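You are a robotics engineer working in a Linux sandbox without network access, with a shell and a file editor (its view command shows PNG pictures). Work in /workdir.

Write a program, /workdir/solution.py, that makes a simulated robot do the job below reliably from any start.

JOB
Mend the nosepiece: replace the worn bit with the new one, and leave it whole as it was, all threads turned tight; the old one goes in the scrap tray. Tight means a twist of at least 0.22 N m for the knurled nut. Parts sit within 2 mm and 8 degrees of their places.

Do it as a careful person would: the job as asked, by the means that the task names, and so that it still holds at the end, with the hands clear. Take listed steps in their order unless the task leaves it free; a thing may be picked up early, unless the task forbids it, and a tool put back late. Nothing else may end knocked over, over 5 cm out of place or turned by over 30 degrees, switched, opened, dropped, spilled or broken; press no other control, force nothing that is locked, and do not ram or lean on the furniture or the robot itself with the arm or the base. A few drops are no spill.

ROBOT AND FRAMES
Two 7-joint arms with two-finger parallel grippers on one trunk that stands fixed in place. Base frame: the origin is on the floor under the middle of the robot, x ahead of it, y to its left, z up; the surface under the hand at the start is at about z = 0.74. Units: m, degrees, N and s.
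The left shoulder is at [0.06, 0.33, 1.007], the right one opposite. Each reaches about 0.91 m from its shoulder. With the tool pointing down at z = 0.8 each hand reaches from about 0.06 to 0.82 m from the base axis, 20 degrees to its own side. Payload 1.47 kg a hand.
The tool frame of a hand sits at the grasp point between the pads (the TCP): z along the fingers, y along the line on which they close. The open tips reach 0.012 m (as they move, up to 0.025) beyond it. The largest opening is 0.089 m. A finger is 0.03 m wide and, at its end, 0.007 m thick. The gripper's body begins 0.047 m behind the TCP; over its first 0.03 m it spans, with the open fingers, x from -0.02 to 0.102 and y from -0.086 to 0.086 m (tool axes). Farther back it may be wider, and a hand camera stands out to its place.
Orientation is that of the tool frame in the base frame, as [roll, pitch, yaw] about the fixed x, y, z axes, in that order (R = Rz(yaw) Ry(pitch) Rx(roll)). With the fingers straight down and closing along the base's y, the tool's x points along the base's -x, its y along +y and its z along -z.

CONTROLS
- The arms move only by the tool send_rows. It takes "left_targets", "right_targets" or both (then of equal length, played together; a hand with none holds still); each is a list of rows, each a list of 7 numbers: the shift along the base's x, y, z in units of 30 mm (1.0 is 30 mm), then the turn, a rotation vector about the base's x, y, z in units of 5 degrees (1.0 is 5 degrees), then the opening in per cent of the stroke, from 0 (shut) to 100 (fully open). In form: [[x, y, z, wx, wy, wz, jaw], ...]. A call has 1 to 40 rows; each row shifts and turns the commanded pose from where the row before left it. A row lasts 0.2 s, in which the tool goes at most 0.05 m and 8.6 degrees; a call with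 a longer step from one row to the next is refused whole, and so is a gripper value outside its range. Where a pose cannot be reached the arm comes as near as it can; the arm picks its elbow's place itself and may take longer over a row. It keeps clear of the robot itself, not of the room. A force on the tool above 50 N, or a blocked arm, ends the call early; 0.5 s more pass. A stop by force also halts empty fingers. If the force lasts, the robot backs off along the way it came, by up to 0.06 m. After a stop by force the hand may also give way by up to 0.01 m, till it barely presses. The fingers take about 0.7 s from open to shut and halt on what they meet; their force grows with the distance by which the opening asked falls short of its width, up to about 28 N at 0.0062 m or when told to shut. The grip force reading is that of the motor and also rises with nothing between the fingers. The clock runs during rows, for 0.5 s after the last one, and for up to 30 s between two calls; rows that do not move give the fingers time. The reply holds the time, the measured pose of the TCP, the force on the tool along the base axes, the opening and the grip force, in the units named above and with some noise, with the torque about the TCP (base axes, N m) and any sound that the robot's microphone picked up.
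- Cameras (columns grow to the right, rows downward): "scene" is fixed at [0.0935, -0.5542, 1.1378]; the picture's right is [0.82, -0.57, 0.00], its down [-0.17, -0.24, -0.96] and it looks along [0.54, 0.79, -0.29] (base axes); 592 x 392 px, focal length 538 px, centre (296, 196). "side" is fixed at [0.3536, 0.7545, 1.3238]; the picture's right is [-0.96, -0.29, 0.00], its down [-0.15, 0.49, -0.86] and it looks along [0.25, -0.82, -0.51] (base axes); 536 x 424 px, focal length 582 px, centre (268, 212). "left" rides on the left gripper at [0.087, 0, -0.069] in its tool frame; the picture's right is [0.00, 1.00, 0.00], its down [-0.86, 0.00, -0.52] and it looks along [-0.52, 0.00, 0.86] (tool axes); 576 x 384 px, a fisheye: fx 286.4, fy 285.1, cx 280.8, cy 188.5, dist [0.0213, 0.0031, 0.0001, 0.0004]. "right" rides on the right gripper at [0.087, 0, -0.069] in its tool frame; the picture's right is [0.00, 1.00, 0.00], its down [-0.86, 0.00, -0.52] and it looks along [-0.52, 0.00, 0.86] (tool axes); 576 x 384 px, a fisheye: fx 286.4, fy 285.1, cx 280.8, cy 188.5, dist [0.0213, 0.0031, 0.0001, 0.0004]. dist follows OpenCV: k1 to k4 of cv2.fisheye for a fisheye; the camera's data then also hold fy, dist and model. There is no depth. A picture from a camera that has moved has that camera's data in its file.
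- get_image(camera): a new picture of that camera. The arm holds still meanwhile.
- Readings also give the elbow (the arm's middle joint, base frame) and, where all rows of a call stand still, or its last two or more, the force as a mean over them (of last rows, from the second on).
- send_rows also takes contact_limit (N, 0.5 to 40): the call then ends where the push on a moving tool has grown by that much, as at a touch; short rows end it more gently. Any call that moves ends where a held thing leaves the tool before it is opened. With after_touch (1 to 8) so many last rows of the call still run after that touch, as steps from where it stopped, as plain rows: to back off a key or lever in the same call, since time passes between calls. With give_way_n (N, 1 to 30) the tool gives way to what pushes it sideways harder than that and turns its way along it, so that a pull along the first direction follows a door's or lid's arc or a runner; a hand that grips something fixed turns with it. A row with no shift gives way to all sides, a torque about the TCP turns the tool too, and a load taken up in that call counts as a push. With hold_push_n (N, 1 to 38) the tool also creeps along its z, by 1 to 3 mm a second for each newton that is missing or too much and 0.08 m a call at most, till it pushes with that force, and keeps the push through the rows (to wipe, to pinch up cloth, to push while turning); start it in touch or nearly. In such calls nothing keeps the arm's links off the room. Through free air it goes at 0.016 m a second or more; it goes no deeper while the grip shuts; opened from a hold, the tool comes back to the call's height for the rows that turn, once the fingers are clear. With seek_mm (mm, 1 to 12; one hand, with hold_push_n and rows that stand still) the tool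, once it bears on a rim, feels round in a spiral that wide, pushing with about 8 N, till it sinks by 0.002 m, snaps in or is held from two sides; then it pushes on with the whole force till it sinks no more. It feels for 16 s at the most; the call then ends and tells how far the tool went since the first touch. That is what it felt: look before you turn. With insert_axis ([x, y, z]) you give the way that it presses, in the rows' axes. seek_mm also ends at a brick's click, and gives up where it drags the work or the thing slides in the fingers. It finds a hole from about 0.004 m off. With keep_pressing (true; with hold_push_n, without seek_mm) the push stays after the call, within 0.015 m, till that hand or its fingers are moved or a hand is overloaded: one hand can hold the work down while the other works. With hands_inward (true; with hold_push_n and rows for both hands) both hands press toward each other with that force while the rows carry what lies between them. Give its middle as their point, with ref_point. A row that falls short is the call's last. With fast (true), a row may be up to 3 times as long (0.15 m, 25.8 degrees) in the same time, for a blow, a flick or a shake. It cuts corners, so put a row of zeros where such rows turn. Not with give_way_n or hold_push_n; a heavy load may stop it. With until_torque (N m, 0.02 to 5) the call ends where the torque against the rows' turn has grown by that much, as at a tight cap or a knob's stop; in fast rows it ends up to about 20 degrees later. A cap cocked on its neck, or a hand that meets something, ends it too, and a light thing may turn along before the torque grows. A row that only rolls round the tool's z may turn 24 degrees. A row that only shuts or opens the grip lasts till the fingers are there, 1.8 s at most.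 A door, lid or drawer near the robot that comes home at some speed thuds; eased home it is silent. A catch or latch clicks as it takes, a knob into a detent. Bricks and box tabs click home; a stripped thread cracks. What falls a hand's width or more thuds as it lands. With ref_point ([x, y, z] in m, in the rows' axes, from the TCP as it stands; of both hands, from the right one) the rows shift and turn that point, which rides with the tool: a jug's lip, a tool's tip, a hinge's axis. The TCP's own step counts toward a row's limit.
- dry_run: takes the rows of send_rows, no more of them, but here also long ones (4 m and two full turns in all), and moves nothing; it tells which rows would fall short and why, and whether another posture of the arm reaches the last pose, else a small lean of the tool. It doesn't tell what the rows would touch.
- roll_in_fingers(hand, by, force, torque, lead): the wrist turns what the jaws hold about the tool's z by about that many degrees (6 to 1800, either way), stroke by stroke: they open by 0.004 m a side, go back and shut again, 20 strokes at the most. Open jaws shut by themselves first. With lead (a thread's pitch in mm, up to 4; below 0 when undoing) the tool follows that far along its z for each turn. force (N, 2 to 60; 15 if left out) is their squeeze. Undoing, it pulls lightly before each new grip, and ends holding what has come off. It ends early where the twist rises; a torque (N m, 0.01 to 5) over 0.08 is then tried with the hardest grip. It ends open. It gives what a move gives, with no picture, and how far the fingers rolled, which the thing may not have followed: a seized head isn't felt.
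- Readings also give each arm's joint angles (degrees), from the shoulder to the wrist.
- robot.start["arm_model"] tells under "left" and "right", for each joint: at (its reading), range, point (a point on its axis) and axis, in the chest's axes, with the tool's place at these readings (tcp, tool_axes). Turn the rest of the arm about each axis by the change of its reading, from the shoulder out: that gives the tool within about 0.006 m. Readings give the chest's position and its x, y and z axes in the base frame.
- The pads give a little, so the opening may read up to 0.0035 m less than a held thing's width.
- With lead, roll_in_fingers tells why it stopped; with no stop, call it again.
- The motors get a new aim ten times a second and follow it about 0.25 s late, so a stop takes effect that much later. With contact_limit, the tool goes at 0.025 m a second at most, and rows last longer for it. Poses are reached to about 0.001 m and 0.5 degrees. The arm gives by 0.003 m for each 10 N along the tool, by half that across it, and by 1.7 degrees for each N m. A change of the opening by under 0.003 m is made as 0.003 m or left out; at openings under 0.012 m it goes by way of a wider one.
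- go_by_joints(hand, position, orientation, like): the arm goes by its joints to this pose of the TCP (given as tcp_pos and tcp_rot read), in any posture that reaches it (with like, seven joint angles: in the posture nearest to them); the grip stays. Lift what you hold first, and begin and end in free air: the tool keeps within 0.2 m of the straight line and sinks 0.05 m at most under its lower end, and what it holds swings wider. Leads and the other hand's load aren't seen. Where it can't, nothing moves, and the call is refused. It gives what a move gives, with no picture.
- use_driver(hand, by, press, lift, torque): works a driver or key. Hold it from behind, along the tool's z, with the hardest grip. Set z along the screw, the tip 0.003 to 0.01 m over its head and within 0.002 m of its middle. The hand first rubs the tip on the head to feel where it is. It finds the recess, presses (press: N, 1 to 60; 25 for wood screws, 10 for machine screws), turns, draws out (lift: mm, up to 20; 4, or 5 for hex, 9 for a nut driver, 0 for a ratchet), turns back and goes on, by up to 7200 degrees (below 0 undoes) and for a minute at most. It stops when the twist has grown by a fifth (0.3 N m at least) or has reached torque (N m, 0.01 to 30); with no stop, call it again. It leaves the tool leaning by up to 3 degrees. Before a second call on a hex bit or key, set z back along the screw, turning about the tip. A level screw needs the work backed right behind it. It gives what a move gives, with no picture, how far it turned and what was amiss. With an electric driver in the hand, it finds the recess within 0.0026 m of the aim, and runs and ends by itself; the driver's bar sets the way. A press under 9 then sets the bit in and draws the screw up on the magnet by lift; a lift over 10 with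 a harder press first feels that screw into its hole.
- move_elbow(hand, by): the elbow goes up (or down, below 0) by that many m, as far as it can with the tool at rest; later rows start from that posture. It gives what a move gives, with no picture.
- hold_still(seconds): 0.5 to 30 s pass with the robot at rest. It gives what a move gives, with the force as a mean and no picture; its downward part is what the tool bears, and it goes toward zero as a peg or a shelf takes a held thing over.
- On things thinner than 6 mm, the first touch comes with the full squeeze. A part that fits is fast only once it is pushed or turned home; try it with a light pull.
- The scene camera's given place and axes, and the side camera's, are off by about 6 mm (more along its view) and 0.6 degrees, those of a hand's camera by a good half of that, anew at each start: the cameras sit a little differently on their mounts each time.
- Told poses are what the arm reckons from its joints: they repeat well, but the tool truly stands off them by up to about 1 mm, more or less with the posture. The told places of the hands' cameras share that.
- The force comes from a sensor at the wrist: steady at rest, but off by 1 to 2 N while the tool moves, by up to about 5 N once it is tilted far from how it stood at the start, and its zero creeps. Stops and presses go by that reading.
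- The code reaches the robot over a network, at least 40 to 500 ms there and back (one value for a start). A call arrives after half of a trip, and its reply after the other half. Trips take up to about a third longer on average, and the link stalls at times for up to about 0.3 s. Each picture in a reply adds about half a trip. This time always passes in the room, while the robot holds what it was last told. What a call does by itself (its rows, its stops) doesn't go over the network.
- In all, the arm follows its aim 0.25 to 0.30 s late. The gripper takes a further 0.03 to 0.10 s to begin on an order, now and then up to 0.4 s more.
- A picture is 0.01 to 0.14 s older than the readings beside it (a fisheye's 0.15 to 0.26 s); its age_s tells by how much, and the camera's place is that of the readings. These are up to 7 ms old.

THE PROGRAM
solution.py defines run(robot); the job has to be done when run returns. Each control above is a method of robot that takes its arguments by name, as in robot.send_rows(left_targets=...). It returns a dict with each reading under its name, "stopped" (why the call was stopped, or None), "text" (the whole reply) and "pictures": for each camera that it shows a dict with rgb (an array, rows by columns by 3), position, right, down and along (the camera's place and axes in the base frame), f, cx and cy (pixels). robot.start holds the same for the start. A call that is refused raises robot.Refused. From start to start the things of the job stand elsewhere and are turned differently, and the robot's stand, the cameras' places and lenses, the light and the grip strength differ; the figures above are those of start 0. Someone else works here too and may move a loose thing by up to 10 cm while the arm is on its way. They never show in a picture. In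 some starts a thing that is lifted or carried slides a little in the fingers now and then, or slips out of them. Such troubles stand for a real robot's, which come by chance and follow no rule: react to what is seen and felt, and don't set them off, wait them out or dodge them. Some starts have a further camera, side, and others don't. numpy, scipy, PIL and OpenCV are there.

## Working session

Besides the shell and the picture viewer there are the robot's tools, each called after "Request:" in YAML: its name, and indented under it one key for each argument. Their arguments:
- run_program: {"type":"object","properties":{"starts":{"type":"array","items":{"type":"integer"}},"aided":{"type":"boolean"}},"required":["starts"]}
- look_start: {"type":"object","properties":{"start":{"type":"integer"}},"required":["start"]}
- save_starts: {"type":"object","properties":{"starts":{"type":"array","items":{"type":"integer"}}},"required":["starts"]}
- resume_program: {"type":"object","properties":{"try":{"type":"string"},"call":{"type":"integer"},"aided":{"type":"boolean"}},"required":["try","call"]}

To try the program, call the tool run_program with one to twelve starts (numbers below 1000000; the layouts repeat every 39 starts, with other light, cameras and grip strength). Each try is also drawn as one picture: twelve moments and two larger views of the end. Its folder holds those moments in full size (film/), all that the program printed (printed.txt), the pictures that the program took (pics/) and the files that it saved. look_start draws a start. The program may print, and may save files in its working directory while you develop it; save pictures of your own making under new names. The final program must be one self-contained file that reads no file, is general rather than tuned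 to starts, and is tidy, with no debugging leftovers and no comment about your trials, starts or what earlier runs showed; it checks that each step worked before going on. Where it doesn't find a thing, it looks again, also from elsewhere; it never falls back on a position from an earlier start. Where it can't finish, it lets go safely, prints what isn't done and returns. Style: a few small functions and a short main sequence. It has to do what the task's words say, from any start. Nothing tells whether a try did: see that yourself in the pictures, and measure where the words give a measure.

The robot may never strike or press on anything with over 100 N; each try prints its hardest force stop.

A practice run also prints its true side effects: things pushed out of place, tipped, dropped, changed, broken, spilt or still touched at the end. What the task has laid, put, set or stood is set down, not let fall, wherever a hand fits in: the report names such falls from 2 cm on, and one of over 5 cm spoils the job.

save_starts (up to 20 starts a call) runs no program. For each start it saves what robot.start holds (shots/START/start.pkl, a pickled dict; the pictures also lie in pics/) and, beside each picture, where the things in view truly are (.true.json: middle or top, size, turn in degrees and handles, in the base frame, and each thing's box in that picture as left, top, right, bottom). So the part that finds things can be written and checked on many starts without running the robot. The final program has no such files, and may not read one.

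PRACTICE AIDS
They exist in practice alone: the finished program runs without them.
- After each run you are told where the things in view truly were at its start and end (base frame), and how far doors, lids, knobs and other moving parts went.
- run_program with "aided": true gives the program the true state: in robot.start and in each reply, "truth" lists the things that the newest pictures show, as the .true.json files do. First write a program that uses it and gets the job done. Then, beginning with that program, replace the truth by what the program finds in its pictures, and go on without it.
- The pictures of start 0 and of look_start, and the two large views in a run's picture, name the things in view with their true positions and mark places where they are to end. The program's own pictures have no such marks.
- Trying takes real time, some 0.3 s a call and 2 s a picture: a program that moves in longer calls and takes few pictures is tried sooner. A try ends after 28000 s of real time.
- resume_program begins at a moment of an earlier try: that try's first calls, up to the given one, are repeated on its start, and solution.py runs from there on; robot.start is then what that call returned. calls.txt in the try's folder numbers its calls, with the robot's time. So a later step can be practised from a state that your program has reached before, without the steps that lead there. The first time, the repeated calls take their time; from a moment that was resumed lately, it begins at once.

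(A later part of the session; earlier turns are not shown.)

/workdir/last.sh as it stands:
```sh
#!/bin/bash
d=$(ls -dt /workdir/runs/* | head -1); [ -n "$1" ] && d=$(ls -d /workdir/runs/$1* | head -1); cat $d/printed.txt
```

```bash
cd /workdir; ./last.sh | cut -c1-200 | grep -v TRUTH | head -75
```

```text
2.3  [0.2991, -0.4505, 1.0999] [179.8, 0.0, -180.0] F [-0.1, 0.3, -0.1] Tz 0.01 op 0.0887 0.0  
4.7  [0.5835, 0.0344, 0.9798] [179.9, -0.1, 180.0] F [-0.3, 0.2, 0.0] Tz 0.0 op 0.0887 0.0  
6.0  [0.6333, 0.0056, 0.9406] [180.0, 0.0, 180.0] F [0.5, 0.3, 0.5] Tz 0.0 op 0.0887 0.2  
7.7 above jaw head [0.6331, 0.0048, 0.9408] [180.0, 0.0, 180.0] F [-0.2, 0.2, 0.1] Tz 0.0 op 0.0376 0.0  
8.9  [0.6328, 0.0044, 0.9093] [180.0, 0.0, 180.0] F [0.1, 0.3, 0.3] Tz 0.01 op 0.0376 0.2  
11.0  [0.6325, 0.0044, 0.8785] [180.0, -0.1, 180.0] F [-0.1, 0.1, 0.2] Tz 0.01 op 0.0376 0.0  
12.2 grip [0.6326, 0.0049, 0.8788] [179.9, 0.0, 180.0] F [-0.4, 1.3, 0.6] Tz 0.01 op 0.022 27.8  
12.2 held [0.6326, 0.0049, 0.8788] [179.9, 0.0, 180.0] F [-0.4, 1.3, 0.6] Tz 0.01 op 0.022 27.8 jaw head: [ 8  0 -7] tilt 0 yaw -90.0 
14.5  [0.6325, 0.0046, 0.8954] [180.0, 0.0, 180.0] F [-0.2, 0.2, -0.4] Tz 0.0 op 0.022 28.0 jaw head: [ 9 -1 -7] tilt 0 yaw -90.0 ['heard: pop']
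15.9  [0.6326, 0.0049, 0.9246] [180.0, -0.1, 180.0] F [-0.2, 0.0, -0.6] Tz 0.0 op 0.022 28.4 jaw head: [ 8  0 -8] tilt 0 yaw -90.0 
17.7 carry [0.5878, 0.1364, 0.9251] [180.0, 0.0, 179.9] F [-0.6, -0.1, -0.6] Tz 0.0 op 0.022 28.0 jaw head: [ 8  0 -7] tilt 0 yaw -90.0 
19.4 lower [0.5884, 0.1373, 0.7854] [180.0, 0.1, 180.0] F [0.1, -0.1, -0.1] Tz 0.0 op 0.022 28.1 jaw head: [ 9  0 -7] tilt 0 yaw -90.0 
21.4 touch [0.5879, 0.1368, 0.7768] [180.0, 0.0, 180.0] F [0.2, 0.1, 0.5] Tz 0.01 op 0.022 27.8 jaw head: [ 8  0 -8] tilt 0 yaw -90.0 ['stopped in row 7 (left hand): the force on the tool changed by a
22.6 grip [0.5878, 0.1369, 0.7768] [180.0, -0.1, 180.0] F [0.1, 0.1, 0.3] Tz 0.0 op 0.038 0.0  
24.6  [0.5879, 0.1368, 0.9293] [180.0, 0.0, 180.0] F [-0.5, 0.2, 0.0] Tz 0.0 op 0.038 0.1  
26.6  [0.6327, 0.0046, 0.929] [179.9, -0.1, 180.0] F [-0.2, 0.2, 0.3] Tz 0.0 op 0.052 0.1  
31.2  [0.6328, 0.0053, 0.8346] [180.0, -0.1, 180.0] F [-0.1, 0.3, 0.3] Tz 0.0 op 0.052 0.1  
32.5 grip [0.6328, 0.0051, 0.8348] [180.0, 0.0, 180.0] F [0.2, -0.2, 0.5] Tz 0.02 op 0.036 27.7  
33.6 break [0.6328, 0.0051, 0.8348] [180.0, 0.0, -177.2] F [-0.4, 0.3, 0.4] Tz -0.13 op 0.036 27.3  
34.8 break [0.6328, 0.0051, 0.8349] [-180.0, -0.1, -174.2] F [-0.6, 0.2, 0.5] Tz -0.09 op 0.036 28.3  
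35.7 break [0.6328, 0.0051, 0.8349] [-180.0, 0.0, -171.0] F [1.1, -0.5, 0.4] Tz -0.06 op 0.036 27.9  
36.7 break [0.6328, 0.0051, 0.8349] [-180.0, -0.1, -168.2] F [-1.2, 0.8, 1.3] Tz -0.01 op 0.036 27.9  
37.6 break [0.6328, 0.0051, 0.8349] [-180.0, 0.0, -164.9] F [0.0, 0.4, 0.4] Tz -0.02 op 0.036 27.5  
38.6 break [0.6328, 0.005, 0.8349] [180.0, 0.0, -162.2] F [0.1, 0.5, 0.3] Tz -0.03 op 0.036 27.4  
41.5 undo [0.6331, 0.0049, 0.8357] [-180.0, 0.0, 0.3] F [-1.4, 0.6, 3.3] Tz 0.02 op 0.036 28.2  
42.7 grip [0.6332, 0.0051, 0.8343] [180.0, 0.0, 0.1] F [0.0, 0.2, 0.4] Tz 0.0 op 0.0464 0.0  
45.1  [0.6329, 0.0045, 0.8352] [179.9, 0.2, 179.6] F [-0.1, 0.2, 0.1] Tz 0.0 op 0.0464 0.0  
46.0  [0.633, 0.0047, 0.835] [179.8, 0.2, 179.9] F [0.0, 0.2, 0.2] Tz 0.0 op 0.0464 0.1  
47.4 grip [0.6338, 0.0052, 0.8353] [179.8, 0.2, 179.9] F [-1.1, 0.9, 1.2] Tz 0.04 op 0.036 28.0  
50.5 undo [0.6324, 0.0052, 0.8359] [179.9, 0.0, 0.3] F [-2.6, 1.4, 2.7] Tz 0.02 op 0.036 27.7  
51.6 grip [0.6331, 0.0052, 0.835] [179.9, 0.0, 0.3] F [-0.2, 0.3, 0.1] Tz 0.0 op 0.0464 0.0  
54.0  [0.6329, 0.0046, 0.8354] [179.9, 0.2, 179.7] F [0.0, 0.2, 0.2] Tz 0.01 op 0.0464 0.1  
55.0  [0.6332, 0.0048, 0.8355] [179.9, 0.2, -179.9] F [0.0, 0.3, 0.3] Tz 0.0 op 0.0464 0.1  
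56.7 grip [0.6331, 0.0051, 0.8355] [179.8, 0.2, -179.9] F [-0.6, 0.5, 0.8] Tz 0.03 op 0.036 27.7  
59.8 undo [0.6328, 0.0052, 0.8361] [179.8, 0.2, 0.2] F [-2.4, 0.3, 1.0] Tz -0.03 op 0.036 28.1  
61.0 grip [0.6339, 0.0053, 0.8352] [179.8, 0.2, 0.2] F [-0.1, 0.4, 0.4] Tz 0.0 op 0.0461 0.0  
63.4  [0.6331, 0.005, 0.8358] [-180.0, 0.1, 179.8] F [-0.2, 0.5, 0.4] Tz 0.0 op 0.0464 0.0  
64.3  [0.6332, 0.0054, 0.8355] [-180.0, 0.1, -179.9] F [-0.2, 0.4, 0.2] Tz 0.0 op 0.0464 0.0  
65.7 grip [0.6332, 0.0051, 0.8356] [-180.0, 0.1, -179.9] F [0.0, 0.5, 0.3] Tz -0.01 op 0.036 28.1  
68.9 undo [0.6328, 0.0051, 0.8365] [-180.0, 0.2, 0.2] F [-3.3, 0.4, 0.7] Tz -0.03 op 0.036 28.1  
70.0 grip [0.6335, 0.0049, 0.8359] [-179.9, 0.2, 0.2] F [0.1, 0.3, 0.3] Tz 0.0 op 0.0461 0.0  
72.4  [0.633, 0.0049, 0.8359] [179.8, 0.2, 179.8] F [0.0, 0.3, 0.7] Tz 0.0 op 0.0464 0.0  
73.3  [0.633, 0.005, 0.8367] [179.8, 0.2, 180.0] F [-0.2, 0.4, 0.4] Tz 0.0 op 0.0464 0.0  
75.1 grip [0.633, 0.0049, 0.8367] [179.9, 0.2, 180.0] F [0.0, 0.0, 0.6] Tz 0.01 op 0.036 27.8  
78.2 undo [0.633, 0.0049, 0.8376] [179.9, 0.1, 0.0] F [-1.0, 0.6, 2.5] Tz -0.02 op 0.036 27.8  
79.4 grip [0.633, 0.0053, 0.8362] [179.9, 0.1, 0.0] F [-0.2, 0.4, 0.2] Tz 0.0 op 0.0461 0.0  
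81.8  [0.633, 0.0049, 0.8368] [179.9, -0.1, 179.5] F [-0.3, 0.0, 0.2] Tz 0.0 op 0.0464 0.0  
82.8  [0.6332, 0.005, 0.8371] [179.9, -0.1, 179.8] F [0.0, 0.3, 0.2] Tz -0.01 op 0.0464 0.1  
84.5 grip [0.6332, 0.005, 0.8371] [179.8, -0.1, 179.8] F [-0.3, 0.5, 0.1] Tz 0.0 op 0.036 27.4  
87.7 undo [0.6326, 0.0051, 0.8379] [179.8, -0.1, 0.2] F [-0.3, 0.0, 0.3] Tz 0.0 op 0.036 27.6  
88.8 grip [0.6326, 0.0052, 0.8379] [179.8, -0.1, 0.2] F [-0.2, 0.3, 0.0] Tz -0.01 op 0.0461 0.1  
91.4  [0.6338, 0.005, 0.8377] [179.9, 0.1, 179.9] F [0.2, 0.3, 0.1] Tz 0.0 op 0.0461 0.1  
92.3  [0.6337, 0.0051, 0.8377] [179.9, 0.1, 179.9] F [-0.2, 0.4, 0.1] Tz -0.01 op 0.0461 0.1  
94.1 grip [0.6325, 0.005, 0.8373] [-180.0, 0.1, 179.9] F [-0.2, 0.4, 0.2] Tz -0.01 op 0.036 27.4  
97.2 undo [0.6332, 0.0054, 0.8375] [179.8, -0.1, 0.0] F [-0.2, 0.6, 0.2] Tz -0.01 op 0.036 27.8  
98.4 grip [0.6332, 0.0054, 0.8375] [179.8, -0.1, -0.1] F [-0.2, 0.4, 0.2] Tz 0.0 op 0.0461 0.1  
101.0  [0.6327, 0.005, 0.8382] [179.8, 0.1, 180.0] F [-0.2, 0.5, 0.0] Tz -0.01 op 0.0461 0.0  
101.9  [0.6328, 0.0049, 0.8382] [179.8, 0.1, 180.0] F [0.1, 0.4, 0.2] Tz 0.0 op 0.0461 0.0  
103.3 grip [0.6328, 0.0049, 0.8382] [179.8, 0.1, 180.0] F [-0.1, 0.4, 0.2] Tz -0.01 op 0.036 27.4  
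106.5 undo [0.6329, 0.0051, 0.8382] [179.8, 0.1, 0.1] F [0.3, 0.2, 0.5] Tz 0.0 op 0.036 27.3  
107.7 grip [0.6329, 0.005, 0.8382] [179.8, 0.1, 0.0] F [0.1, 0.4, 0.1] Tz 0.0 op 0.0461 0.1  
110.2  [0.6328, 0.0048, 0.8385] [179.9, 0.0, -180.0] F [-0.2, 0.3, 0.1] Tz -0.01 op 0.0461 0.2  
111.2  [0.6331, 0.0049, 0.8396] [179.9, 0.0, 179.9] F [-0.2, 0.3, 0.0] Tz -0.01 op 0.0464 0.0  
112.9 grip [0.6331, 0.0048, 0.8397] [179.9, 0.0, 179.9] F [-0.2, 0.5, 0.2] Tz -0.01 op 0.036 28.2  
116.1 undo [0.633, 0.0053, 0.8397] [179.9, 0.1, 0.1] F [-0.1, 0.5, 0.3] Tz -0.01 op 0.036 27.8  
117.2 grip [0.633, 0.0053, 0.8396] [179.9, 0.1, 0.0] F [0.0, 0.5, 0.2] Tz -0.01 op 0.0464 0.0  
119.6  [0.6329, 0.0052, 0.8392] [179.8, -0.1, 179.9] F [-0.1, 0.4, 0.2] Tz -0.01 op 0.0464 0.0  
120.5  [0.633, 0.0054, 0.8401] [179.8, -0.1, -179.8] F [-0.1, 0.5, -0.1] Tz 0.0 op 0.0464 0.0  
121.9 grip [0.6333, 0.005, 0.8404] [179.9, -0.1, -179.8] F [0.0, 0.3, 1.9] Tz 0.0 op 0.036 27.5  
125.0 undo [0.6333, 0.005, 0.8404] [180.0, -0.2, 0.2] F [-0.2, 0.6, 2.8] Tz -0.01 op 0.036 27.6  
126.2 grip [0.633, 0.0047, 0.8398] [180.0, -0.1, 0.2] F [-0.1, 0.4, 0.1] Tz -0.01 op 0.0464 0.1  
128.5  [0.6328, 0.0047, 0.8406] [-180.0, 0.2, 179.6] F [0.2, 0.3, 0.6] Tz -0.01 op 0.0464 0.0  
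129.5  [0.6327, 0.0048, 0.8395] [-180.0, 0.1, 180.0] F [-0.1, 0.5, 0.2] Tz 0.0 op 0.0464 0.0  
130.6 grip [0.6327, 0.0047, 0.8395] [-180.0, 0.1, 180.0] F [0.0, 0.5, 0.1] Tz 0.0 op 0.0524 0.0  
132.7  [0.6333, 0.0052, 0.8402] [179.9, -0.1, 125.7] F [-0.2, 0.7, 0.6] Tz -0.01 op 0.0524 0.1  
```

```bash
cd /workdir; ls; cat lib1.py; cat v1a.py; tail -30 solution.py
```

```text
last.sh
lib0.py
lib1.py
pics
runs
shots
show.py
solution.py
start0
tools.py
v
v1a.py
import numpy as np, cv2
from scipy.spatial.transform import Rotation as Rot

DOWN = Rot.from_euler('xyz', [180, 0, 180], degrees=True)
def ori(yaw=0, lean=0, az=None):
    az = yaw if az is None else az
    a = np.radians(az)
    return Rot.from_rotvec(np.radians(lean) * np.array([np.sin(a), -np.cos(a), 0])) * Rot.from_euler('z', yaw, degrees=True) * DOWN

class Lost(Exception): pass

class Arm:
    def __init__(s, robot, hand):
        s.robot, s.hand, s.r, s.jaw = robot, hand, robot.start, 100.
        s.aim, s.aim_rot = s.pos, s.rot
        s.held = None; s.n = 0; s.quiet = False
    @property
    def pos(s): return np.array(s.r[s.hand + '_tcp_pos'])
    @property
    def rot(s): return Rot.from_euler('xyz', s.r[s.hand + '_tcp_rot'], degrees=True)
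    @property
    def force(s): return np.array(s.r.get(s.hand + '_mean force', s.r[s.hand + '_ft_force']))
    @property
    def opening(s): return s.r[s.hand + '_opening']
    def log(s, tag=''):
        if s.quiet: return
        r, h = s.r, s.hand
        ex = [l for l in r['text'].split('\n') if not l.startswith(('left', 'right', 'chest', 'time_s', 'truth'))]
        rel = ''
        if s.held:
            t = get(r, s.held)
            if t: rel = f"{s.held}: {np.round((np.array(t['centre']) - s.pos) * 1000).astype(int)} tilt {t['tilt']} yaw {t['yaw']}"
        print(r['time_s'], tag, r[h+'_tcp_pos'], r[h+'_tcp_rot'], 'F', r[h+'_ft_force'], 'Tz', r[h+'_torque'][2], 'op', r[h+'_opening'], r[h+'_gripper_force'], rel, [e[:110] for e in ex] or '')
    def rows(s, rows, tag='', **kw):
        s.r = s.robot.send_rows(**{s.hand + '_targets': [list(map(float, x)) for x in rows]}, **kw)
        for x in rows:
            s.aim = s.aim + np.array(x[:3]) * .03
            s.aim_rot = Rot.from_rotvec(np.array(x[3:6]) * 5, degrees=True) * s.aim_rot
        if s.r['stopped'] or 'hold_push_n' in kw or 'give_way_n' in kw or np.linalg.norm(s.aim - s.pos) > 0.006:
            s.aim, s.aim_rot = s.pos, s.rot
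        elif np.linalg.norm(s.force) < 2 and any(any(x[:6]) for x in rows):
            s.aim = s.aim + 0.3 * (s.pos - s.aim)
        s.log(tag)
        if s.held and (s.r['stopped'] and 'left the tool' in s.r['stopped']): raise Lost(s.held)
        return s.r
    def shift(s, d, w=(0,0,0), step=0.03, turn=8., jaw=None, still=0, **kw):
        if jaw is not None: s.jaw = jaw / 0.089 * 100
        d, w = np.array(d, float), np.array(w, float)
        n = int(max(1, np.ceil(np.linalg.norm(d) / step), np.ceil(np.linalg.norm(w) / turn)))
        row = [*(d / n / .03), *(w / n / 5), s.jaw]
        while n > 0:
            k = min(n, 40-still); n -= k
            s.rows([row] * k + ([[0]*6+[s.jaw]]*still if n==0 else []), **kw)
            if s.r['stopped']: break
        return s.r
    def go(s, p, R=None, **kw):
        w = (0,0,0) if R is None else (R * s.aim_rot.inv()).as_rotvec(degrees=True)
        return s.shift(np.array(p) - s.aim, w, **kw)
    def grip(s, width, tag='grip'):
        s.jaw = float(np.clip(width / 0.089 * 100, 0, 100))
        return s.rows([[0]*6 + [s.jaw]], tag)
    def look(s, cam=None):
        r = s.robot.get_image(camera=cam or s.hand); s.r = {**s.r, 'truth': r.get('truth', [])}
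        return r['pictures'][cam or s.hand]

def get(r, name):
    for t in r.get('truth', []):
        if t['name'] == name and 'centre' in t: return t
def tr(r, names=('jaw head','knurled nut','guide tube','return spring','worn bit','new bit','scrap tray')):
    print('   TRUTH', '; '.join(f"{t['name']} {t['centre']} y{t['yaw']} t{t['tilt']}" for t in r.get('truth', []) if t['name'] in names and 'centre' in t))
SH = np.array([0.06, 0.33])
def take(L, name, xy, z, width, R=None, top=0.93):
    R = R or ori(0)
    L.go([*xy, max(top, L.pos[2])], R, jaw=width + 0.016, tag='above ' + name)
    L.go([*xy, z + 0.03]); L.go([*xy, z], contact_limit=6, step=0.005)
    L.grip(0); L.held = name; L.look(); L.log('held')
def park(L, xy, z, width):
    L.go([*xy, L.aim[2]], tag='carry'); L.go([*xy, z + 0.008], tag='lower')
    L.shift([0, 0, -0.016], contact_limit=2.5, step=0.002, tag='touch')
    p = L.pos; L.held = None
    L.grip(width + 0.016); L.go([*xy, 0.93]); L.look(); tr(L.r)
    return p
def retry(L, f, name):
    for k in range(3):
        try: return f()
        except Lost:
            L.held = None; L.look(); print('LOST', name); tr(L.r)
            L.grip(0.05)
            t = get(L.r, name)
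            if not t or t['tilt'] > 8 or np.linalg.norm(np.array(t['centre'][:2]) - L.pos[:2]) > 0.012: raise
def disassemble(robot, L, A):
    slot = lambda dx, dy: A + [dx, 0.19 + dy]
    P = {}
    def jaw():
        take(L, 'jaw head', A, 0.879, 0.022)
        L.go([*A, 0.895], step=0.003); L.go([*A, 0.925], step=0.01)
        P['jaw head'] = park(L, slot(-0.045, -0.058), 0.777, 0.022)
    retry(L, jaw, 'jaw head')
    L.go([*A, 0.93], jaw=0.052); L.go([*A, 0.835], contact_limit=6)
    for k in range(10):
        L.grip(0)
        if k == 0:
            for i in range(6): L.shift([0,0,0], [0,0,3], tag='break')
        L.shift([0,0,0], [0,0,180 - (18 if k == 0 else 0)], turn=15, until_torque=0.15, tag='undo')
        if L.r['stopped']: break
        L.grip(0.046); L.shift([0,0,0], [0,0,-180], turn=23); L.go([*A, 0.835 + 0.0006 * k], ori(0))
    L.grip(0.052); L.go([*A, 0.838], ori(0, 0), turn=23) if False else None
    yaw = (L.rot * DOWN.inv()).as_rotvec(degrees=True)[2]
    L.shift([0,0,0], [0,0,-(yaw % 360)], turn=23)
    def nut():
        L.go([*A, 0.838], ori(0)); L.grip(0); L.held = 'knurled nut'; L.look(); L.log('held')
        L.go([*A, 0.85], step=0.003); L.go([*A, 0.925], step=0.008)
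        P['knurled nut'] = park(L, slot(-0.045, 0.058), 0.776, 0.036)
    retry(L, nut, 'knurled nut')
    def tube():
        take(L, 'guide tube', A, 0.851, 0.019)
        L.go([*A, 0.90], step=0.004); L.look(); tr(L.r)
        L.go([*A, 0.935], step=0.008)
        P['guide tube'] = park(L, slot(-0.045, 0), 0.791, 0.019)
    retry(L, tube, 'guide tube')
    def spring():
        take(L, 'return spring', A, 0.8455, 0.012)
        L.go([*A, 0.93], step=0.008)
        P['return spring'] = park(L, slot(0.03, 0.004), 0.7845, 0.012)
    retry(L, spring, 'return spring')
    return P
        if L.r['stopped']: break
        L.grip(0.046); L.shift([0,0,0], [0,0,-180], turn=23); L.go([*A, 0.835 + 0.0006 * k], ori(0))
    L.grip(0.052); L.go([*A, 0.838], ori(0, 0), turn=23) if False else None
    yaw = (L.rot * DOWN.inv()).as_rotvec(degrees=True)[2]
    L.shift([0,0,0], [0,0,-(yaw % 360)], turn=23)
    def nut():
        L.go([*A, 0.838], ori(0)); L.grip(0); L.held = 'knurled nut'; L.look(); L.log('held')
        L.go([*A, 0.85], step=0.003); L.go([*A, 0.925], step=0.008)
        P['knurled nut'] = park(L, slot(-0.045, 0.058), 0.776, 0.036)
    retry(L, nut, 'knurled nut')
    def tube():
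        take(L, 'guide tube', A, 0.851, 0.019)
        L.go([*A, 0.90], step=0.004); L.look(); tr(L.r)
        L.go([*A, 0.935], step=0.008)
        P['guide tube'] = park(L, slot(-0.045, 0), 0.791, 0.019)
    retry(L, tube, 'guide tube')
    def spring():
        take(L, 'return spring', A, 0.8455, 0.012)
        L.go([*A, 0.93], step=0.008)
        P['return spring'] = park(L, slot(0.03, 0.004), 0.7845, 0.012)
    retry(L, spring, 'return spring')
    return P
def run(robot):
    L = Arm(robot, 'left'); Rr = Arm(robot, 'right')
    A = np.array(get(robot.start, 'guide tube')['centre'][:2]); tr(robot.start)
    Rr.go([0.30, -0.45, 1.10])
    L.go([A[0] - 0.05, A[1] + 0.03, 0.98], ori(0))
    L.go([*A, 0.94]); L.look(); tr(L.r)
    try: P = disassemble(robot, L, A); print(P)
    except Lost as e: print('GIVE UP', e)
```

```bash
cd /workdir; cat tools.py; cat show.py; cat last.sh; ls runs; ./last.sh 014 | cut -c1-260 | tail -90
```

```text
import pickle, json, numpy as np, cv2, glob, os
def load(s): return pickle.load(open(f'/workdir/shots/{s}/start.pkl','rb'))
def truth(s):
    d={}
    for f in glob.glob(f'/workdir/shots/{s}/pics/*.true.json'):
        for t in json.load(open(f))['things']:
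            if 'centre' in t: d[t['name']]=t
    return d
def save(name,rgb): cv2.imwrite(f'/workdir/v/{name}.png',np.ascontiguousarray(rgb[...,::-1]))
def grid(ims,n):
    h=max(i.shape[0] for i in ims); w=max(i.shape[1] for i in ims)
    r=(len(ims)+n-1)//n
    o=np.zeros((r*h,n*w,3),np.uint8)
    for k,i in enumerate(ims): o[k//n*h:k//n*h+i.shape[0],k%n*w:k%n*w+i.shape[1]]=i
    return o
def pic(path):
    p=json.load(open(path[:-4]+'.json')); p['rgb']=cv2.imread(path)[...,::-1].copy(); return p
def project(p,P):
    P=np.asarray(P,float); d=P-np.array(p['position']); x,y,z=d@np.array(p['right']),d@np.array(p['down']),d@np.array(p['along'])
    if p.get('model')=='fisheye':
        r=np.hypot(x,y)+1e-12; th=np.arctan2(r,z); k=p['dist']; t2=th*th
        s=th*(1+t2*(k[0]+t2*(k[1]+t2*(k[2]+t2*k[3]))))/r
        return np.stack([p['cx']+p['f']*x*s,p['cy']+p['fy']*y*s],-1)
    return np.stack([p['cx']+p['f']*x/z,p['cy']+p['f']*y/z],-1)
def warp(p,o,ex,ey,nx,ny):
    u,v=np.meshgrid(np.arange(nx),np.arange(ny))
    P=np.array(o)+u[...,None]*np.array(ex)+v[...,None]*np.array(ey)
    uv=project(p,P).astype(np.float32)
    return cv2.remap(p['rgb'],uv[...,0],uv[...,1],cv2.INTER_CUBIC)
def top(p,c,z,half=0.1,res=0.00025,step=0.01):
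    n=int(2*half/res)
    im=warp(p,[c[0]+half,c[1]+half,z],[0,-res,0],[-res,0,0],n,n)
    for k in np.arange(-half,half+1e-9,step):
        i=int(round((half-k)/res))
        cv2.line(im,(i,0),(i,6),(255,255,0),1);cv2.line(im,(0,i),(6,i),(255,255,0),1)
        cv2.putText(im,f'{k*1000:.0f}',(i-8,18),0,0.3,(255,255,0));cv2.putText(im,f'{k*1000:.0f}',(8,i+3),0,0.3,(255,255,0))
    return im
def elev(p,c,z0,z1,half=0.03,res=0.0002):
    d=np.array(c)-np.array(p['position'][:2]); d/=np.linalg.norm(d); r=np.array([d[1],-d[0],0])
    im=warp(p,np.array([c[0],c[1],z1])-r*half,r*res,[0,0,-res],int(2*half/res),int((z1-z0)/res))
    for z in np.arange(z0,z1,0.005):
        i=int(round((z1-z)/res)); cv2.line(im,(0,i),(6,i),(255,255,0),1); cv2.putText(im,f'{z*1000:.0f}',(8,i+3),0,0.3,(255,255,0))
    for k in np.arange(-half,half,0.005):
        i=int(round((half+k)/res)); cv2.line(im,(i,0),(i,6 if abs(k)>1e-6 else 16),(255,255,0),1)
    return im
import sys
from tools import *
d=sorted(glob.glob('/workdir/runs/*'),key=os.path.getmtime)[-1] if sys.argv[1]=='last' else glob.glob(f'/workdir/runs/{sys.argv[1]}*')[0]
pat=sys.argv[2] if len(sys.argv)>2 else ''
a=int(sys.argv[3]) if len(sys.argv)>3 else 0
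b=int(sys.argv[4]) if len(sys.argv)>4 else 999
fs=[f for f in sorted(glob.glob(f'{d}/pics/*{pat}*.png')) if not os.path.basename(f).startswith('000')][a:b]
ims=[]
for f in fs:
    im=cv2.imread(f)[...,::-1]
    if 'left' in f or 'right' in f: im=im[::-1,::-1]
    im=np.ascontiguousarray(im); cv2.putText(im,os.path.basename(f)[:-4],(5,375),0,0.5,(255,255,0),1); ims.append(im)
print(d,len(ims)); save('a',grid(ims,3))
#!/bin/bash
d=$(ls -dt /workdir/runs/* | head -1); [ -n "$1" ] && d=$(ls -d /workdir/runs/$1* | head -1); cat $d/printed.txt
002_start0
003_start0
004_start0
005_start0
006_start0
007_start0
008_start0
009_start0
010_start0
011_start1
012_start0
013_start1
014_start1
38.6 break [0.6328, 0.005, 0.8349] [180.0, 0.0, -162.2] F [0.1, 0.5, 0.3] Tz -0.03 op 0.036 27.4  
41.5 undo [0.6331, 0.0049, 0.8357] [-180.0, 0.0, 0.3] F [-1.4, 0.6, 3.3] Tz 0.02 op 0.036 28.2  
42.7 grip [0.6332, 0.0051, 0.8343] [180.0, 0.0, 0.1] F [0.0, 0.2, 0.4] Tz 0.0 op 0.0464 0.0  
45.1  [0.6329, 0.0045, 0.8352] [179.9, 0.2, 179.6] F [-0.1, 0.2, 0.1] Tz 0.0 op 0.0464 0.0  
46.0  [0.633, 0.0047, 0.835] [179.8, 0.2, 179.9] F [0.0, 0.2, 0.2] Tz 0.0 op 0.0464 0.1  
47.4 grip [0.6338, 0.0052, 0.8353] [179.8, 0.2, 179.9] F [-1.1, 0.9, 1.2] Tz 0.04 op 0.036 28.0  
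50.5 undo [0.6324, 0.0052, 0.8359] [179.9, 0.0, 0.3] F [-2.6, 1.4, 2.7] Tz 0.02 op 0.036 27.7  
51.6 grip [0.6331, 0.0052, 0.835] [179.9, 0.0, 0.3] F [-0.2, 0.3, 0.1] Tz 0.0 op 0.0464 0.0  
54.0  [0.6329, 0.0046, 0.8354] [179.9, 0.2, 179.7] F [0.0, 0.2, 0.2] Tz 0.01 op 0.0464 0.1  
55.0  [0.6332, 0.0048, 0.8355] [179.9, 0.2, -179.9] F [0.0, 0.3, 0.3] Tz 0.0 op 0.0464 0.1  
56.7 grip [0.6331, 0.0051, 0.8355] [179.8, 0.2, -179.9] F [-0.6, 0.5, 0.8] Tz 0.03 op 0.036 27.7  
59.8 undo [0.6328, 0.0052, 0.8361] [179.8, 0.2, 0.2] F [-2.4, 0.3, 1.0] Tz -0.03 op 0.036 28.1  
61.0 grip [0.6339, 0.0053, 0.8352] [179.8, 0.2, 0.2] F [-0.1, 0.4, 0.4] Tz 0.0 op 0.0461 0.0  
63.4  [0.6331, 0.005, 0.8358] [-180.0, 0.1, 179.8] F [-0.2, 0.5, 0.4] Tz 0.0 op 0.0464 0.0  
64.3  [0.6332, 0.0054, 0.8355] [-180.0, 0.1, -179.9] F [-0.2, 0.4, 0.2] Tz 0.0 op 0.0464 0.0  
65.7 grip [0.6332, 0.0051, 0.8356] [-180.0, 0.1, -179.9] F [0.0, 0.5, 0.3] Tz -0.01 op 0.036 28.1  
68.9 undo [0.6328, 0.0051, 0.8365] [-180.0, 0.2, 0.2] F [-3.3, 0.4, 0.7] Tz -0.03 op 0.036 28.1  
70.0 grip [0.6335, 0.0049, 0.8359] [-179.9, 0.2, 0.2] F [0.1, 0.3, 0.3] Tz 0.0 op 0.0461 0.0  
72.4  [0.633, 0.0049, 0.8359] [179.8, 0.2, 179.8] F [0.0, 0.3, 0.7] Tz 0.0 op 0.0464 0.0  
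73.3  [0.633, 0.005, 0.8367] [179.8, 0.2, 180.0] F [-0.2, 0.4, 0.4] Tz 0.0 op 0.0464 0.0  
75.1 grip [0.633, 0.0049, 0.8367] [179.9, 0.2, 180.0] F [0.0, 0.0, 0.6] Tz 0.01 op 0.036 27.8  
78.2 undo [0.633, 0.0049, 0.8376] [179.9, 0.1, 0.0] F [-1.0, 0.6, 2.5] Tz -0.02 op 0.036 27.8  
79.4 grip [0.633, 0.0053, 0.8362] [179.9, 0.1, 0.0] F [-0.2, 0.4, 0.2] Tz 0.0 op 0.0461 0.0  
81.8  [0.633, 0.0049, 0.8368] [179.9, -0.1, 179.5] F [-0.3, 0.0, 0.2] Tz 0.0 op 0.0464 0.0  
82.8  [0.6332, 0.005, 0.8371] [179.9, -0.1, 179.8] F [0.0, 0.3, 0.2] Tz -0.01 op 0.0464 0.1  
84.5 grip [0.6332, 0.005, 0.8371] [179.8, -0.1, 179.8] F [-0.3, 0.5, 0.1] Tz 0.0 op 0.036 27.4  
87.7 undo [0.6326, 0.0051, 0.8379] [179.8, -0.1, 0.2] F [-0.3, 0.0, 0.3] Tz 0.0 op 0.036 27.6  
88.8 grip [0.6326, 0.0052, 0.8379] [179.8, -0.1, 0.2] F [-0.2, 0.3, 0.0] Tz -0.01 op 0.0461 0.1  
91.4  [0.6338, 0.005, 0.8377] [179.9, 0.1, 179.9] F [0.2, 0.3, 0.1] Tz 0.0 op 0.0461 0.1  
92.3  [0.6337, 0.0051, 0.8377] [179.9, 0.1, 179.9] F [-0.2, 0.4, 0.1] Tz -0.01 op 0.0461 0.1  
94.1 grip [0.6325, 0.005, 0.8373] [-180.0, 0.1, 179.9] F [-0.2, 0.4, 0.2] Tz -0.01 op 0.036 27.4  
97.2 undo [0.6332, 0.0054, 0.8375] [179.8, -0.1, 0.0] F [-0.2, 0.6, 0.2] Tz -0.01 op 0.036 27.8  
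98.4 grip [0.6332, 0.0054, 0.8375] [179.8, -0.1, -0.1] F [-0.2, 0.4, 0.2] Tz 0.0 op 0.0461 0.1  
101.0  [0.6327, 0.005, 0.8382] [179.8, 0.1, 180.0] F [-0.2, 0.5, 0.0] Tz -0.01 op 0.0461 0.0  
101.9  [0.6328, 0.0049, 0.8382] [179.8, 0.1, 180.0] F [0.1, 0.4, 0.2] Tz 0.0 op 0.0461 0.0  
103.3 grip [0.6328, 0.0049, 0.8382] [179.8, 0.1, 180.0] F [-0.1, 0.4, 0.2] Tz -0.01 op 0.036 27.4  
106.5 undo [0.6329, 0.0051, 0.8382] [179.8, 0.1, 0.1] F [0.3, 0.2, 0.5] Tz 0.0 op 0.036 27.3  
107.7 grip [0.6329, 0.005, 0.8382] [179.8, 0.1, 0.0] F [0.1, 0.4, 0.1] Tz 0.0 op 0.0461 0.1  
110.2  [0.6328, 0.0048, 0.8385] [179.9, 0.0, -180.0] F [-0.2, 0.3, 0.1] Tz -0.01 op 0.0461 0.2  
111.2  [0.6331, 0.0049, 0.8396] [179.9, 0.0, 179.9] F [-0.2, 0.3, 0.0] Tz -0.01 op 0.0464 0.0  
112.9 grip [0.6331, 0.0048, 0.8397] [179.9, 0.0, 179.9] F [-0.2, 0.5, 0.2] Tz -0.01 op 0.036 28.2  
116.1 undo [0.633, 0.0053, 0.8397] [179.9, 0.1, 0.1] F [-0.1, 0.5, 0.3] Tz -0.01 op 0.036 27.8  
117.2 grip [0.633, 0.0053, 0.8396] [179.9, 0.1, 0.0] F [0.0, 0.5, 0.2] Tz -0.01 op 0.0464 0.0  
119.6  [0.6329, 0.0052, 0.8392] [179.8, -0.1, 179.9] F [-0.1, 0.4, 0.2] Tz -0.01 op 0.0464 0.0  
120.5  [0.633, 0.0054, 0.8401] [179.8, -0.1, -179.8] F [-0.1, 0.5, -0.1] Tz 0.0 op 0.0464 0.0  
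121.9 grip [0.6333, 0.005, 0.8404] [179.9, -0.1, -179.8] F [0.0, 0.3, 1.9] Tz 0.0 op 0.036 27.5  
125.0 undo [0.6333, 0.005, 0.8404] [180.0, -0.2, 0.2] F [-0.2, 0.6, 2.8] Tz -0.01 op 0.036 27.6  
126.2 grip [0.633, 0.0047, 0.8398] [180.0, -0.1, 0.2] F [-0.1, 0.4, 0.1] Tz -0.01 op 0.0464 0.1  
128.5  [0.6328, 0.0047, 0.8406] [-180.0, 0.2, 179.6] F [0.2, 0.3, 0.6] Tz -0.01 op 0.0464 0.0  
129.5  [0.6327, 0.0048, 0.8395] [-180.0, 0.1, 180.0] F [-0.1, 0.5, 0.2] Tz 0.0 op 0.0464 0.0  
130.6 grip [0.6327, 0.0047, 0.8395] [-180.0, 0.1, 180.0] F [0.0, 0.5, 0.1] Tz 0.0 op 0.0524 0.0  
132.7  [0.6333, 0.0052, 0.8402] [179.9, -0.1, 125.7] F [-0.2, 0.7, 0.6] Tz -0.01 op 0.0524 0.1  
133.7  [0.6332, 0.0053, 0.8377] [179.9, -0.2, 125.7] F [-0.1, 0.6, 0.4] Tz 0.0 op 0.0524 0.1  
135.1 grip [0.6331, 0.0052, 0.838] [179.9, -0.2, 125.7] F [0.0, 0.7, 0.5] Tz 0.0 op 0.0356 28.3  
135.1 held [0.6331, 0.0052, 0.838] [179.9, -0.2, 125.7] F [0.0, 0.7, 0.5] Tz 0.0 op 0.0356 28.3 knurled nut: [  0   0 -20] tilt 0 yaw -90.0 
137.1  [0.6327, 0.005, 0.8492] [179.9, -0.2, 125.7] F [-0.1, 0.6, -0.4] Tz -0.01 op 0.0356 28.0 knurled nut: [  0   0 -19] tilt 0 yaw -90.0 
138.9  [0.634, 0.0062, 0.8795] [180.0, 0.0, 126.3] F [-0.2, 0.5, -0.3] Tz -0.01 op 0.0356 27.6 knurled nut: [  0   0 -19] tilt 0 yaw -90.0 
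140.8 carry [0.6064, 0.153, 0.8795] [180.0, 0.0, 126.3] F [0.0, 0.6, -0.4] Tz -0.01 op 0.0347 27.6 knurled nut: [  4  -6 -17] tilt 27 yaw -103.0 
141.8 lower [0.6045, 0.1609, 0.8724] [-180.0, 0.0, 126.7] F [0.0, 0.6, -0.6] Tz 0.01 op 0.0347 27.4 knurled nut: [  4  -5 -17] tilt 27 yaw -102.0 
144.2 touch [0.605, 0.1611, 0.8564] [-180.0, 0.0, 126.7] F [0.1, 0.6, -0.2] Tz 0.0 op 0.0347 28.1 knurled nut: [  4  -5 -17] tilt 27 yaw -102.0 
145.3 grip [0.6048, 0.161, 0.8564] [-180.0, 0.0, 126.7] F [0.1, 0.4, 0.3] Tz 0.0 op 0.0524 0.2  
146.3  [0.6007, 0.1752, 0.8676] [179.9, 0.0, 126.7] F [0.6, 0.5, 0.3] Tz -0.01 op 0.0524 0.1  
   TRUTH new bit [0.671, -0.155, 0.789] y-91.0 t0; guide tube [0.561, 0.085, 0.75] y141.0 t95; knurled nut [0.708, 0.241, 0.756] y-11.0 t25; jaw head [0.596, 0.136, 0.769] y-90.0 t0; worn bit [0.557, 0.079, 0.75] y139.0 t93; scrap tray [0.543, -0.195, 0.754] y
149.0 above guide tube [0.6323, 0.0053, 0.9314] [-179.9, 0.1, -179.7] F [-0.2, 0.7, 0.3] Tz -0.01 op 0.0353 0.1  
150.2  [0.6334, 0.0054, 0.8811] [-179.9, 0.0, -179.8] F [0.4, 0.8, 0.6] Tz 0.0 op 0.0353 0.0  
152.3  [0.6329, 0.0052, 0.8511] [-179.9, 0.0, -179.8] F [0.1, 0.5, 0.4] Tz 0.0 op 0.0353 0.2  
153.7 grip [0.6329, 0.0052, 0.8512] [-179.9, 0.0, -179.8] F [0.2, 0.3, 0.3] Tz 0.0 op 0.0 21.3  
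153.7 held [0.6329, 0.0052, 0.8512] [-179.9, 0.0, -179.8] F [0.2, 0.3, 0.3] Tz 0.0 op 0.0 21.3 guide tube: [ -72   80 -101] tilt 95 yaw 141.0 
157.3  [0.6331, 0.0061, 0.9008] [-179.9, 0.0, -179.8] F [0.3, 0.5, 0.1] Tz -0.01 op 0.0 21.1 guide tube: [ -72   79 -151] tilt 95 yaw 141.0 
   TRUTH new bit [0.671, -0.155, 0.789] y-91.0 t0; return spring [0.551, 0.073, 0.751] y144.0 t95; guide tube [0.561, 0.085, 0.75] y141.0 t95; knurled nut [0.708, 0.241, 0.756] y-11.0 t25; jaw head [0.596, 0.136, 0.769] y-90.0 t0; worn bit [0.557, 0.079, 0.75]
159.3  [0.6335, 0.0049, 0.9364] [-179.9, 0.0, -179.8] F [-0.2, 0.4, 0.4] Tz 0.0 op 0.0 21.1 guide tube: [ -72   80 -186] tilt 95 yaw 141.0 
161.5 carry [0.5882, 0.195, 0.9355] [-179.8, 0.1, -179.9] F [0.1, -0.3, 0.6] Tz -0.01 op 0.0 21.2 guide tube: [ -27 -110 -186] tilt 95 yaw 141.0 
163.2 lower [0.5884, 0.1946, 0.7994] [-179.9, 0.0, -179.9] F [0.1, 0.2, 0.5] Tz 0.0 op 0.0 20.7 guide tube: [ -27 -110  -49] tilt 95 yaw 141.0 
165.6 touch [0.5884, 0.1947, 0.7826] [-179.9, 0.0, -179.8] F [0.0, 0.5, 0.4] Tz 0.0 op 0.0 21.0 guide tube: [ -27 -110  -33] tilt 95 yaw 141.0 
167.2 grip [0.5885, 0.1947, 0.7826] [-179.9, 0.0, -179.8] F [0.2, 0.4, 0.4] Tz -0.01 op 0.0347 0.2  
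169.0  [0.5886, 0.1952, 0.9299] [-179.9, 0.0, -179.8] F [0.1, 0.3, 0.0] Tz -0.01 op 0.0347 0.1  
   TRUTH new bit [0.671, -0.155, 0.789] y-91.0 t0; guide tube [0.561, 0.085, 0.75] y141.0 t95; knurled nut [0.708, 0.241, 0.756] y-11.0 t25; jaw head [0.596, 0.136, 0.769] y-90.0 t0; worn bit [0.557, 0.079, 0.75] y139.0 t93; scrap tray [0.543, -0.195, 0.754] y
172.3 above return spring [0.6336, 0.0051, 0.93] [-179.9, 0.0, -179.8] F [0.1, 0.3, 0.4] Tz -0.01 op 0.0281 0.1  
174.2  [0.6327, 0.0044, 0.876] [-179.9, 0.0, -179.9] F [0.1, 0.3, 0.5] Tz -0.01 op 0.0281 0.0  
176.4  [0.6334, 0.0044, 0.8458] [-179.9, 0.0, -179.8] F [0.1, 0.4, 0.4] Tz -0.01 op 0.0281 0.0  
177.8 grip [0.6333, 0.0044, 0.8459] [-179.9, 0.0, -179.8] F [0.0, 0.2, 0.6] Tz -0.01 op 0.0 22.9  
177.8 held [0.6333, 0.0044, 0.8459] [-179.9, 0.0, -179.8] F [0.0, 0.2, 0.6] Tz -0.01 op 0.0 22.9 return spring: [-82  69 -95] tilt 95 yaw 144.0 
181.0  [0.6333, 0.0044, 0.9304] [-179.9, 0.0, -179.9] F [0.2, 0.4, 0.2] Tz -0.01 op 0.0 23.3 return spring: [ -82   69 -179] tilt 95 yaw 144.0 
183.3 carry [0.6633, 0.1988, 0.9303] [-179.8, 0.0, -179.8] F [0.2, 0.4, 0.5] Tz -0.01 op 0.0 23.2 return spring: [-112 -126 -179] tilt 95 yaw 144.0 
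185.1 lower [0.6626, 0.1972, 0.7931] [-179.9, -0.1, -179.9] F [-0.1, 0.3, 0.4] Tz 0.0 op 0.0 22.3 return spring: [-112 -124  -42] tilt 95 yaw 144.0 
187.5 touch [0.6632, 0.1979, 0.7771] [-179.9, 0.0, -179.8] F [0.2, 0.2, 0.7] Tz 0.0 op 0.0 22.8 return spring: [-112 -125  -26] tilt 95 yaw 144.0 
188.6 grip [0.6632, 0.198, 0.7771] [-179.9, 0.0, -179.8] F [0.3, 0.2, 0.5] Tz 0.0 op 0.0281 0.0  
190.6  [0.6627, 0.1986, 0.9301] [-179.8, 0.0, -179.8] F [0.1, 0.3, 0.2] Tz -0.01 op 0.0281 0.0  
   TRUTH new bit [0.671, -0.155, 0.789] y-91.0 t0; guide tube [0.561, 0.085, 0.75] y141.0 t95; knurled nut [0.708, 0.241, 0.756] y-11.0 t25; jaw head [0.596, 0.136, 0.769] y-90.0 t0; worn bit [0.557, 0.079, 0.75] y139.0 t93
{'jaw head': array([0.5879, 0.1368, 0.7768]), 'knurled nut': array([0.605 , 0.1611, 0.8564]), 'guide tube': array([0.5884, 0.1947, 0.7826]), 'return spring': array([0.6632, 0.1979, 0.7771])}
```

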